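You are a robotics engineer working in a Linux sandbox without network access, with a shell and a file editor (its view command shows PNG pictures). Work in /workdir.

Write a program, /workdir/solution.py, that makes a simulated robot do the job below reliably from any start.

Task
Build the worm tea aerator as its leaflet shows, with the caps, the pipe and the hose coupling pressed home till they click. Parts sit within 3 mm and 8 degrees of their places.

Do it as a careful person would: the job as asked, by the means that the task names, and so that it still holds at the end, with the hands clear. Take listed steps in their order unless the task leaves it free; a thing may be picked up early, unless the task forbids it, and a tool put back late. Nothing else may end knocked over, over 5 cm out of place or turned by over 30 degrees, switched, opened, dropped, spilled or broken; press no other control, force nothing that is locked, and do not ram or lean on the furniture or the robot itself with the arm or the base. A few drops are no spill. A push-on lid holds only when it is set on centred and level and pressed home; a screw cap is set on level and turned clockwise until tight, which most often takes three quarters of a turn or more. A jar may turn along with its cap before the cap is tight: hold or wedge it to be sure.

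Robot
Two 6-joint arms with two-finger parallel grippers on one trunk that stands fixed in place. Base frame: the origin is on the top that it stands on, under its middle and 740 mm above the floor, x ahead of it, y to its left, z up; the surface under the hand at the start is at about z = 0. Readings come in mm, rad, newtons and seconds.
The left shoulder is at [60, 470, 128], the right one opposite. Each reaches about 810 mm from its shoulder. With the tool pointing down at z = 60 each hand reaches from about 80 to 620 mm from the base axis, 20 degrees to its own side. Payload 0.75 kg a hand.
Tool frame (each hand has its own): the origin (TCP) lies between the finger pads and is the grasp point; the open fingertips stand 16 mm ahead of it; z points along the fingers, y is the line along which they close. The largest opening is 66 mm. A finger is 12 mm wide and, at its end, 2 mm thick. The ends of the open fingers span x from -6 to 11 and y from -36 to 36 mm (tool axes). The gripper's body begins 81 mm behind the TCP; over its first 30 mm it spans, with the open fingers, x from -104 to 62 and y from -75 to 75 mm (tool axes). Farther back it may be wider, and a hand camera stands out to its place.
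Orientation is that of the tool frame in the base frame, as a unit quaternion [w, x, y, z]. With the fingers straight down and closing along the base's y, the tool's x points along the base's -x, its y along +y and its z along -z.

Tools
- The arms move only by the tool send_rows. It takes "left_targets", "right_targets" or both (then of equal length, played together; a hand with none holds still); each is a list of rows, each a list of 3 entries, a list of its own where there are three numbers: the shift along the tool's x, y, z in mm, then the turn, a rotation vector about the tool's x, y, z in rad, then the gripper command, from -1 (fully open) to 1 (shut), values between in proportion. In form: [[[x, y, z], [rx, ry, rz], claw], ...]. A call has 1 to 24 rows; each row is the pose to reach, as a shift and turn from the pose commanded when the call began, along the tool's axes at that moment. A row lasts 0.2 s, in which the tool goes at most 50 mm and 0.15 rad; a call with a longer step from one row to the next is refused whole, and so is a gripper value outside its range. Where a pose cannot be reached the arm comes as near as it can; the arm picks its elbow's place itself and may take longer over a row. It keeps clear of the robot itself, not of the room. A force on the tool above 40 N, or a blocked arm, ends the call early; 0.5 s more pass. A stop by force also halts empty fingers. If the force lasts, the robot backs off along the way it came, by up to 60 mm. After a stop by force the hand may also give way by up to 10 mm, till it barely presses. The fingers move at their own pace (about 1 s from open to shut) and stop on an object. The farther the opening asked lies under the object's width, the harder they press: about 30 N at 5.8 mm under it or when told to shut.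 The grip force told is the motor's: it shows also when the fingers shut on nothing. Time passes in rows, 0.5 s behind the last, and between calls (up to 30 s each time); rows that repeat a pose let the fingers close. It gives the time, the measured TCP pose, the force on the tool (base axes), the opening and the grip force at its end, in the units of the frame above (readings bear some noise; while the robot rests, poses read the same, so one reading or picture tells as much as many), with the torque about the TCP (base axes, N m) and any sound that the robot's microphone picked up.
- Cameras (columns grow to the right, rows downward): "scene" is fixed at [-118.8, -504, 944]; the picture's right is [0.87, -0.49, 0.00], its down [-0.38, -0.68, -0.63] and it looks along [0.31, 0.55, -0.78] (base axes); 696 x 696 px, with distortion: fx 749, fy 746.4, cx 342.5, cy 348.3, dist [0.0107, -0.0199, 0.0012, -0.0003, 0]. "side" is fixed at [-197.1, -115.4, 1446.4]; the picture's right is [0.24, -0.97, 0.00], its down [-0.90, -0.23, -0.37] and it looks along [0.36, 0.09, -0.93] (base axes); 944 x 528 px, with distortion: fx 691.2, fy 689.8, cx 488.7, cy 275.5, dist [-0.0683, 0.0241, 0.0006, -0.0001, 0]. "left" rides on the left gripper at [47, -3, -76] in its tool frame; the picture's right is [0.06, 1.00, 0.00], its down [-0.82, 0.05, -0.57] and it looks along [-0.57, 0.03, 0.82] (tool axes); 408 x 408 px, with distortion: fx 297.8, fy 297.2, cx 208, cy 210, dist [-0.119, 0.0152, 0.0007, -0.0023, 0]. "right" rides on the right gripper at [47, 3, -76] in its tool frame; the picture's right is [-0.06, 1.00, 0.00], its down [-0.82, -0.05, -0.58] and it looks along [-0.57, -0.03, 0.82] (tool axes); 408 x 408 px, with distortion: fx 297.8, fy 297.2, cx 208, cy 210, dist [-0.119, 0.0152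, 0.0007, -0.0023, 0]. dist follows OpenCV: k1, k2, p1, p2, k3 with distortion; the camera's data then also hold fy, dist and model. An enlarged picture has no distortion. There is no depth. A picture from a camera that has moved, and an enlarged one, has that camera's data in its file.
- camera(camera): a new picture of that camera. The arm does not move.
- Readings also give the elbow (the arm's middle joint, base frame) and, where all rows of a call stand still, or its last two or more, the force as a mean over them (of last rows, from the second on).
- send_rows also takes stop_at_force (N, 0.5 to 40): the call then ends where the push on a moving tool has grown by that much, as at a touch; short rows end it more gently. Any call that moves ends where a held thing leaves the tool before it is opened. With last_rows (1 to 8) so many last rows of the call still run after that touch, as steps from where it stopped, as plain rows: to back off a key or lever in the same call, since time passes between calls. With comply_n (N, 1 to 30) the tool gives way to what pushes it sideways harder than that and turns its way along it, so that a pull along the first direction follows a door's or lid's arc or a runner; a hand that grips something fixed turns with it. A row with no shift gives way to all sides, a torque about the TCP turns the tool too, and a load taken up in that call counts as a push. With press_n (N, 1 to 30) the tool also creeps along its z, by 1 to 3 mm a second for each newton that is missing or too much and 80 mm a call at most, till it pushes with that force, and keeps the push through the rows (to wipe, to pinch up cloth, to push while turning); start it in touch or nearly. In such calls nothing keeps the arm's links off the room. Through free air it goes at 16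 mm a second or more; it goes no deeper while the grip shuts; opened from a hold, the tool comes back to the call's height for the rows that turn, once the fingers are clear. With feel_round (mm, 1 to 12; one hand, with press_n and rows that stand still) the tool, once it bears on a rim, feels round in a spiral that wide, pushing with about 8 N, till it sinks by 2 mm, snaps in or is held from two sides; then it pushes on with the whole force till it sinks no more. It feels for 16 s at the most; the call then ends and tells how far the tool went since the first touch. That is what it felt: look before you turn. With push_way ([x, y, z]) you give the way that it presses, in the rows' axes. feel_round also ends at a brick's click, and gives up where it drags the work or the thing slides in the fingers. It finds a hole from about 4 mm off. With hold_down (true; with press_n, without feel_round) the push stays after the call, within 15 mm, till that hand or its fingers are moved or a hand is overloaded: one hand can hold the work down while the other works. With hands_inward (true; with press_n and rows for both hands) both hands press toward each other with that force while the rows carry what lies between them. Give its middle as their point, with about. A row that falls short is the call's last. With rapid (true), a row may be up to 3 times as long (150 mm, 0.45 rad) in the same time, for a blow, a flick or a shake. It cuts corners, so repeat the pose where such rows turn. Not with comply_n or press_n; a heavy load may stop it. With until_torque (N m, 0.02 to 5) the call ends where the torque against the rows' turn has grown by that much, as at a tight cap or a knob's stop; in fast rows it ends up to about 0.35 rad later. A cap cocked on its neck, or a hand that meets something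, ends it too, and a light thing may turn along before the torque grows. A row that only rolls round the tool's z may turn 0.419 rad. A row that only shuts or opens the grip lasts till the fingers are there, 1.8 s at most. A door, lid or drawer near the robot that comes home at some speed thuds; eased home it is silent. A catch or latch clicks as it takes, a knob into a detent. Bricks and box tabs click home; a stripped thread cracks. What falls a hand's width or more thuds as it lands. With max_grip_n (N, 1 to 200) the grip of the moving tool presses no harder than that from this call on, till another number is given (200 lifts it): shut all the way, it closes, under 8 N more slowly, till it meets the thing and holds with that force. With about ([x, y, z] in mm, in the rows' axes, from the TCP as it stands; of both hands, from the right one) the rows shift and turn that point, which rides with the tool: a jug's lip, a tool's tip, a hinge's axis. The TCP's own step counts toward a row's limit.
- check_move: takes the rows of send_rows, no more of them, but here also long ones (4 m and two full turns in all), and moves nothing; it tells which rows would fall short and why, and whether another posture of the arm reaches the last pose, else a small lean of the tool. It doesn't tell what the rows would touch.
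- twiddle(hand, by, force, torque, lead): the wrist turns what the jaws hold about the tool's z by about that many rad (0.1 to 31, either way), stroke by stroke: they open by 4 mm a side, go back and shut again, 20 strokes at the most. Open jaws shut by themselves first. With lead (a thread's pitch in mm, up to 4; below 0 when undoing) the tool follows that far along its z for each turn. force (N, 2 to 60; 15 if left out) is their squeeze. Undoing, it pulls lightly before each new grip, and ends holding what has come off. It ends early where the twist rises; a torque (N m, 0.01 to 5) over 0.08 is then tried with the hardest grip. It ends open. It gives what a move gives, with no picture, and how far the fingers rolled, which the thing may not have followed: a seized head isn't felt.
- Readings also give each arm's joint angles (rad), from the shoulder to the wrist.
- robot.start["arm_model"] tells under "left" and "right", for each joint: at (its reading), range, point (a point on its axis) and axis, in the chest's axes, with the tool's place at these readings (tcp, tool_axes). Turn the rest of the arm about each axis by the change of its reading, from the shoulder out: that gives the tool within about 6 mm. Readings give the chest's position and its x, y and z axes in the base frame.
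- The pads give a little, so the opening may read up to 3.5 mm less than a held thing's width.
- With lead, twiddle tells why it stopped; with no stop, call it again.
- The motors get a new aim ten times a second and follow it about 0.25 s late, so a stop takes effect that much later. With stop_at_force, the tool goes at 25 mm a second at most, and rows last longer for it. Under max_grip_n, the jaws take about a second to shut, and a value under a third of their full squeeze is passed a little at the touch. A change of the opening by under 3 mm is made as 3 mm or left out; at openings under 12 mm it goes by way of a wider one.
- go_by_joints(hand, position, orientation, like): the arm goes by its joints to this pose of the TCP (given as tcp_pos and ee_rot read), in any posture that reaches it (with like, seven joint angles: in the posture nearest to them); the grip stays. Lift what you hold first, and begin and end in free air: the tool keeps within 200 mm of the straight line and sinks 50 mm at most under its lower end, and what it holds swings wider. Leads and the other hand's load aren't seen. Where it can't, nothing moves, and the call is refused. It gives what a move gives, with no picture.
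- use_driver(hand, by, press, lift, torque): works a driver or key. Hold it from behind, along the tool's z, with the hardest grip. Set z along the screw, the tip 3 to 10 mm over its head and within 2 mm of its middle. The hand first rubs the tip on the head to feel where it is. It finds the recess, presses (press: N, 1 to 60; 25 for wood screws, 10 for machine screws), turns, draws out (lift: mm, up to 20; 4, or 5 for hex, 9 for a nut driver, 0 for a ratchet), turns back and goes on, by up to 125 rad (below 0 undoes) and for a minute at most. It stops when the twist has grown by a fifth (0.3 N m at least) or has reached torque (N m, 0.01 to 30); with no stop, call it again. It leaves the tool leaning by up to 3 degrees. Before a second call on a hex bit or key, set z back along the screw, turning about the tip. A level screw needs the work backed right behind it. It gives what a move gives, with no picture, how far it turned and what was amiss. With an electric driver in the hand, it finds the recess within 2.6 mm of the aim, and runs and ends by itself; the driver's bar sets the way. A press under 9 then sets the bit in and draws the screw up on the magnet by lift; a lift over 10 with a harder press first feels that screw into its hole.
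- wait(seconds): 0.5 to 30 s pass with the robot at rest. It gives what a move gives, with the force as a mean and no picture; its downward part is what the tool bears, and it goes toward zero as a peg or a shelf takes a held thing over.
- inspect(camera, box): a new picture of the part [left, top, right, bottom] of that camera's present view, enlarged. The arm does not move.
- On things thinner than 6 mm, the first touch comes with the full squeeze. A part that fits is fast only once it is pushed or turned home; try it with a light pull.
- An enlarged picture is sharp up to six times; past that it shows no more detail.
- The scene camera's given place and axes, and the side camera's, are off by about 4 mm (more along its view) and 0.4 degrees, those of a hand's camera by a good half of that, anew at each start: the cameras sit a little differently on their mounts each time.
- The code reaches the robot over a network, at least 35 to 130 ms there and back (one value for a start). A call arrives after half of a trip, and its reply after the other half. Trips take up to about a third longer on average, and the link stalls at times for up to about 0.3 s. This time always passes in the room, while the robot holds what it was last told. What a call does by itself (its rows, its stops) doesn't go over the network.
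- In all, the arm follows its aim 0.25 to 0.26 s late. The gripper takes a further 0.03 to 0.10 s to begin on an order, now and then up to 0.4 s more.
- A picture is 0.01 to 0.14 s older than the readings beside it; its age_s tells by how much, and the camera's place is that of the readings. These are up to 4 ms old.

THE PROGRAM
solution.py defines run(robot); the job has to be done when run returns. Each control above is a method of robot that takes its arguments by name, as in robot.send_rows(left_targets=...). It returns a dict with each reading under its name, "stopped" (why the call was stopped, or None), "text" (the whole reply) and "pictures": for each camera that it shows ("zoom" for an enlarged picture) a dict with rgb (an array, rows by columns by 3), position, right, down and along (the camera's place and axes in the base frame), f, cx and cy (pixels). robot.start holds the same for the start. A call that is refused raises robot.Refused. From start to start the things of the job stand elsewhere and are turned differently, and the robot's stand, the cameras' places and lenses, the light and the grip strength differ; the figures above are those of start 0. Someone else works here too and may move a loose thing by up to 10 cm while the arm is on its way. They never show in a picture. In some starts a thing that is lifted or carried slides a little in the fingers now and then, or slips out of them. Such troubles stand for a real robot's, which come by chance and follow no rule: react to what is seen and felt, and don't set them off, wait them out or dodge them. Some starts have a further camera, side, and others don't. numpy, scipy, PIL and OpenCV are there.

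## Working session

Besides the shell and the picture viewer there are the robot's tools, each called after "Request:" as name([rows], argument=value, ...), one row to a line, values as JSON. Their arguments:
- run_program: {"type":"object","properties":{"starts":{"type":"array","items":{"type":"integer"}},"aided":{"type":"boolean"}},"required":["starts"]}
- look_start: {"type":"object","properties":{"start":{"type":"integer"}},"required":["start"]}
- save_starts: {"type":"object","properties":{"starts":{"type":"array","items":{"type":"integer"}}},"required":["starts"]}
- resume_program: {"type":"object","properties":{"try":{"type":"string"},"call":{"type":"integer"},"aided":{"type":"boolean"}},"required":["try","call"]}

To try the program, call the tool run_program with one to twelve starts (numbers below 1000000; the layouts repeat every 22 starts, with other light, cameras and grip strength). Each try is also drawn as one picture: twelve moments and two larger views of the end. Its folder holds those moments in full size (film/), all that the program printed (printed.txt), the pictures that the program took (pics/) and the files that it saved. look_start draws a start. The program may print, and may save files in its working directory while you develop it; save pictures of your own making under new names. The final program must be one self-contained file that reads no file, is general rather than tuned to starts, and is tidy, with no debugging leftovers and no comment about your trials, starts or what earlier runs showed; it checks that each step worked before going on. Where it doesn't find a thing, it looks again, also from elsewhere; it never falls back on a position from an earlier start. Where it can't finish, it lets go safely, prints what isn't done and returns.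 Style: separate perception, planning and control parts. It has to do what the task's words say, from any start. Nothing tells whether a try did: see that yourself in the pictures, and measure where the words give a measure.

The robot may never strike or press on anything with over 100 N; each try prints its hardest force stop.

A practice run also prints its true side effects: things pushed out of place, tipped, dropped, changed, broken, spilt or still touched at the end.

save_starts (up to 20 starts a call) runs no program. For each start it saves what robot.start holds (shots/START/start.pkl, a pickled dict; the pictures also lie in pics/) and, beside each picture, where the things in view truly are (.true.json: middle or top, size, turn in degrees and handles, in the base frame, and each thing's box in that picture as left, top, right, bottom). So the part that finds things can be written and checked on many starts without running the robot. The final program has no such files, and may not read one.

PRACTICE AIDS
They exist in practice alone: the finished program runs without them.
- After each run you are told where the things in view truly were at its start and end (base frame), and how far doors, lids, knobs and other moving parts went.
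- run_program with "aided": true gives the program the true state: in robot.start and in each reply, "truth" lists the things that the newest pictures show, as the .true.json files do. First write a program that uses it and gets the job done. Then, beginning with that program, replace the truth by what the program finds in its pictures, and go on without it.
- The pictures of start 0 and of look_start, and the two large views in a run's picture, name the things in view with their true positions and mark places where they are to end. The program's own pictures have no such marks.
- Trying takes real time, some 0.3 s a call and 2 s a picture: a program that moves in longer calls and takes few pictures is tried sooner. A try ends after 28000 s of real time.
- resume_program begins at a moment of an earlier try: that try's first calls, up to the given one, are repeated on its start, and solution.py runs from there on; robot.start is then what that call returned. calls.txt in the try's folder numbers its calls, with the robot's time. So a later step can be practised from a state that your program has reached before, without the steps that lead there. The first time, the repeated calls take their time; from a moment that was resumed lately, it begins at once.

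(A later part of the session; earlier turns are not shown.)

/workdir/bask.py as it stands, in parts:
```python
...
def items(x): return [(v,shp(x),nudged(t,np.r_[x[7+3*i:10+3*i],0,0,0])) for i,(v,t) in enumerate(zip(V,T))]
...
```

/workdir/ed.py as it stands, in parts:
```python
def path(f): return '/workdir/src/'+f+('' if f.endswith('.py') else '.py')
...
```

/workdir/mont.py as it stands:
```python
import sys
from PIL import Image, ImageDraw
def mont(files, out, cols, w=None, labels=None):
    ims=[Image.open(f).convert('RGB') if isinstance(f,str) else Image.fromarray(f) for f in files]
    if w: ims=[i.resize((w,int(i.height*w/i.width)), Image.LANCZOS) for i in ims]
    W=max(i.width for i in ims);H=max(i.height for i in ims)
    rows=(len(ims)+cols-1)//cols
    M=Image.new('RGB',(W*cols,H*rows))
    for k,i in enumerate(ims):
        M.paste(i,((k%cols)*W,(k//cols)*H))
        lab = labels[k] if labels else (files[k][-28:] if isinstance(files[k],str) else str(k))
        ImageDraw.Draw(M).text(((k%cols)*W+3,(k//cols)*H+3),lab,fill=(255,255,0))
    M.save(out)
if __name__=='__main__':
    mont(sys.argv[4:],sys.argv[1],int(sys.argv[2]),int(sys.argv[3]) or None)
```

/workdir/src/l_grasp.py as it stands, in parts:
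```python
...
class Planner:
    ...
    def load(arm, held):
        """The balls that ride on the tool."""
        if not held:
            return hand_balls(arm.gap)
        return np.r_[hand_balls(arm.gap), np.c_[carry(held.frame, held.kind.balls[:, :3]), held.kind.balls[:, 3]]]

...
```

View /workdir/tmp/m.png

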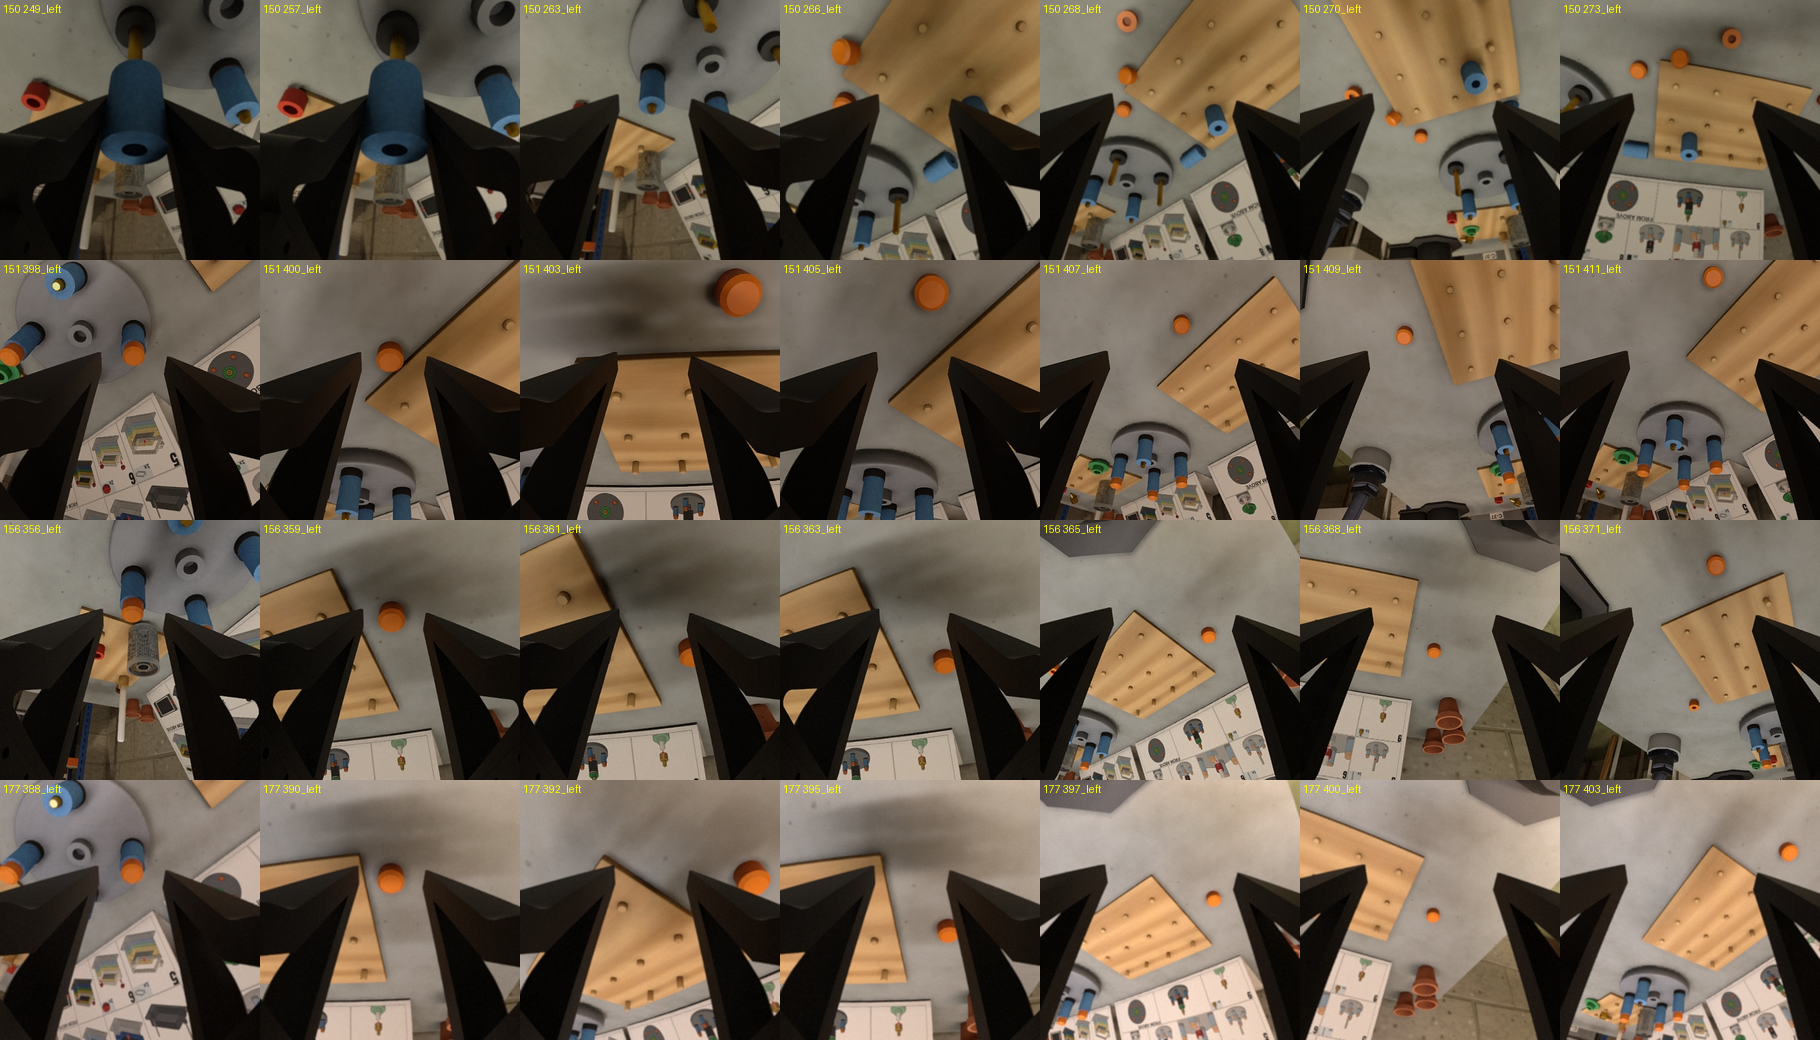

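```bash
cd /workdir && cat > tmp/rec3.py <<'EOF'
import glob, os, sys, json, numpy as np
sys.path.insert(0,'/workdir')
from mont import mont
from PIL import Image
B={150:(325,-40),151:(375,10),153:(325,10),154:(325,60),156:(325,-40),157:(325,10),158:(275,10),159:(325,-40),160:(325,-40),161:(325,-40),162:(325,-40),177:(375,10)}
for s,b in B.items():
    fs=sorted(glob.glob('runs/045_start%d/pics/*.json'%s),key=lambda f:int(os.path.basename(f).split('_')[0]))
    out=[]
    for k,f in enumerate(fs):
        j=json.load(open(f)); p=np.array(j['position']); a=np.array(j['along']); dn=np.array(j['down'])
        if k<32 or j['f']>330: continue
        # a search look has its point 0.18 rad above the axis, 300, 345 or 400 mm away at z=10
        r=a*np.cos(.18)-dn*np.sin(.18); d=(10-p[2])/r[2]
        if p[2]>240 and min(abs(d-x) for x in (300,345,400))<14:
            q=p+d*r; out.append('%d:%s d%d at(%d,%d)%s'%(k,os.path.basename(f)[:-5],d,q[0],q[1],' base' if np.hypot(*(q[:2]-b))<130 else ' <<<'))
    print(s,'; '.join(out))
j=json.load(open('runs/045_start150/pics/273_left.json')); p=np.array(j['position'])
u,v=(1689-1560)*408/260,155*408/260
r=np.array(j['along'])+np.array(j['right'])*(u-j['cx'])/j['f']+np.array(j['down'])*(v-j['cy'])/j['f']
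print('150 stone top',p+r*(55-p[2])/r[2])
F,L=[],[]
fs=sorted(glob.glob('runs/045_start159/pics/*.png'),key=lambda f:int(os.path.basename(f).split('_')[0]))
for k in range(48,56): F.append(fs[k]); L.append('159 '+os.path.basename(fs[k])[:-4])
mont(F,'tmp/m.png',4,330,L)
EOF
python3 tmp/rec3.py
```

```text
150 72:268_left d294 at(271,159) <<<; 73:270_left d301 at(267,160) <<<; 74:273_left d296 at(265,179) <<<; 80:298_left d286 at(390,-15) base; 91:350_right d311 at(416,-40) base; 101:450_left d306 at(399,-29) base; 109:536_right d312 at(298,72) base; 111:540_right d301 at(439,-420) <<<; 112:547_right d307 at(389,66) base; 113:549_right d294 at(383,59) base; 114:563_right d407 at(367,26) base; 130:626_right d346 at(401,82) <<<; 132:636_right d389 at(378,49) base
151 66:250_left d300 at(343,-78) base; 72:275_left d296 at(453,30) base; 79:311_left d295 at(346,27) base; 89:372_left d350 at(375,-131) <<<; 98:407_left d308 at(249,224) <<<; 99:409_left d306 at(250,221) <<<; 100:411_left d308 at(276,167) <<<; 107:439_right d331 at(561,-282) <<<; 108:447_right d338 at(466,159) <<<; 123:524_right d392 at(426,107) base
153 70:239_left d286 at(295,-66) base; 76:265_left d290 at(403,35) base; 82:288_left d286 at(298,35) base; 92:347_left d309 at(303,-83) base; 97:422_left d309 at(416,23) base; 102:457_left d308 at(309,19) base; 105:470_right d340 at(418,163) <<<; 107:487_right d407 at(378,64) base; 122:555_right d402 at(447,193) <<<
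154 59:213_left d295 at(402,-36) base; 65:236_left d294 at(293,-35) base; 71:260_left d294 at(403,71) base; 77:285_left d293 at(297,64) base; 109:491_right d397 at(437,267) <<<; 121:541_right d400 at(437,264) <<<
156 73:279_left d289 at(394,-19) base; 79:301_left d286 at(289,-19) base; 89:356_left d333 at(309,-174) <<<; 93:365_left d296 at(262,388) <<<; 94:368_left d294 at(264,391) <<<; 95:371_left d297 at(264,350) <<<; 100:396_left d308 at(403,-30) base; 108:492_right d312 at(294,57) base; 110:496_right d296 at(477,-365) <<<; 111:502_right d299 at(383,50) base; 113:518_right d400 at(351,11) base; 118:537_right d406 at(462,163) <<<; 124:561_right d412 at(461,170) <<<; 128:598_right d394 at(436,126) <<<; 130:603_right d355 at(424,103) <<<
157 67:241_left d289 at(288,-74) base; 73:266_left d288 at(398,31) base; 82:394_left d290 at(292,27) base; 87:422_right d311 at(410,0) base; 92:490_left d312 at(294,-88) base; 97:537_left d311 at(409,17) base; 102:607_left d310 at(298,13) base; 105:619_right d342 at(415,158) <<<; 107:634_right d408 at(367,61) base; 112:652_right d412 at(452,230) <<<; 122:709_right d404 at(437,194) <<<; 123:711_right d387 at(429,186) <<<
158 61:215_left d294 at(355,-65) base; 67:240_left d293 at(248,-71) base; 73:264_left d290 at(352,40) base; 79:286_left d292 at(250,34) base; 84:319_left d338 at(384,-114) <<<; 94:396_left d312 at(366,25) base; 99:433_left d313 at(260,20) base; 101:438_right d296 at(420,-334) <<<; 102:445_right d303 at(342,110) base; 103:448_right d288 at(337,104) base; 104:459_right d405 at(331,59) base; 109:477_right d413 at(394,244) <<<; 119:521_right d399 at(387,195) <<<
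159 53:170_left d296 at(336,260) <<<; 77:265_left d289 at(394,-20) base; 83:289_left d290 at(286,-27) base; 88:316_left d337 at(425,-173) <<<; 93:342_left d335 at(309,-176) <<<; 98:374_left d312 at(400,-38) base; 103:461_left d312 at(294,-40) base; 105:466_right d294 at(465,-401) <<<; 106:473_right d297 at(389,41) base; 108:487_right d408 at(362,-7) base; 113:505_right d405 at(471,153) <<<; 119:528_right d401 at(469,151) <<<; 123:546_right d389 at(445,112) <<<; 125:552_right d348 at(426,88) <<<; 126:559_right d388 at(377,17) base
160 73:271_left d294 at(400,-25) base; 79:293_left d291 at(292,-28) base; 84:321_left d339 at(424,-178) <<<; 89:348_left d339 at(313,-183) <<<; 94:388_left d313 at(408,-38) base; 102:461_left d310 at(299,-40) base; 104:466_right d291 at(474,-387) <<<; 105:473_right d298 at(384,39) base; 107:489_right d395 at(348,-6) base; 112:508_right d395 at(460,149) <<<; 118:535_right d409 at(468,162) <<<; 119:541_right d352 at(350,-6) base; 122:567_right d387 at(435,111) <<<; 124:577_right d346 at(419,86) <<<
161 73:270_left d293 at(395,-21) base; 79:296_left d289 at(285,-18) base; 84:325_right d307 at(406,-65) base; 89:356_left d333 at(306,-174) <<<; 94:391_left d310 at(403,-31) base; 99:445_left d312 at(296,-36) base; 101:450_right d289 at(462,-379) <<<; 102:458_right d295 at(387,34) base; 104:476_right d398 at(355,-8) base; 109:508_right d390 at(457,142) <<<; 115:532_right d410 at(470,159) <<<; 116:538_right d354 at(354,-8) base; 119:550_right d351 at(404,61) base; 120:552_right d336 at(396,58) base
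162 71:266_left d298 at(400,-29) base; 77:291_left d298 at(293,-32) base; 102:488_right d299 at(481,-325) <<<; 103:495_right d307 at(376,62) base; 104:497_right d297 at(376,57) base; 105:509_right d413 at(343,21) base; 116:552_right d406 at(449,167) <<<; 120:570_right d403 at(427,141) <<<; 121:572_right d388 at(425,132) <<<; 123:581_right d395 at(358,42) base
177 66:250_left d297 at(345,-75) base; 72:275_left d294 at(453,32) base; 78:307_left d291 at(346,29) base; 88:363_left d341 at(371,-126) <<<; 97:397_left d302 at(288,443) <<<; 98:400_left d306 at(292,435) <<<; 99:403_left d302 at(274,357) <<<; 106:434_right d340 at(549,-293) <<<; 107:442_right d346 at(471,161) <<<; 122:520_right d402 at(443,116) base
150 stone top [340.65127371 178.15422594  55.        ]
```

View /workdir/tmp/m.png

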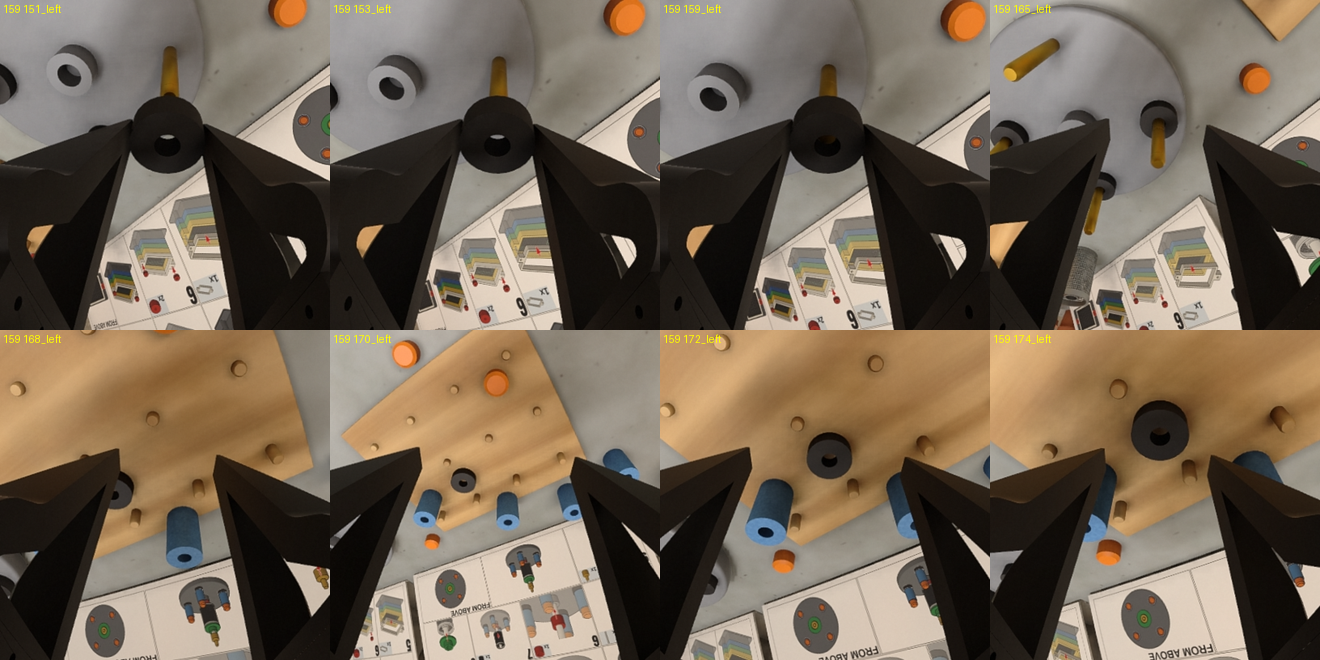

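```bash
cd /workdir && cmp solution.py runs/045_start177/solution.py && echo same && cat runs/045_start*/printed.txt | sort | uniq -c
```

```text
same
     12 The aerator is built.
```

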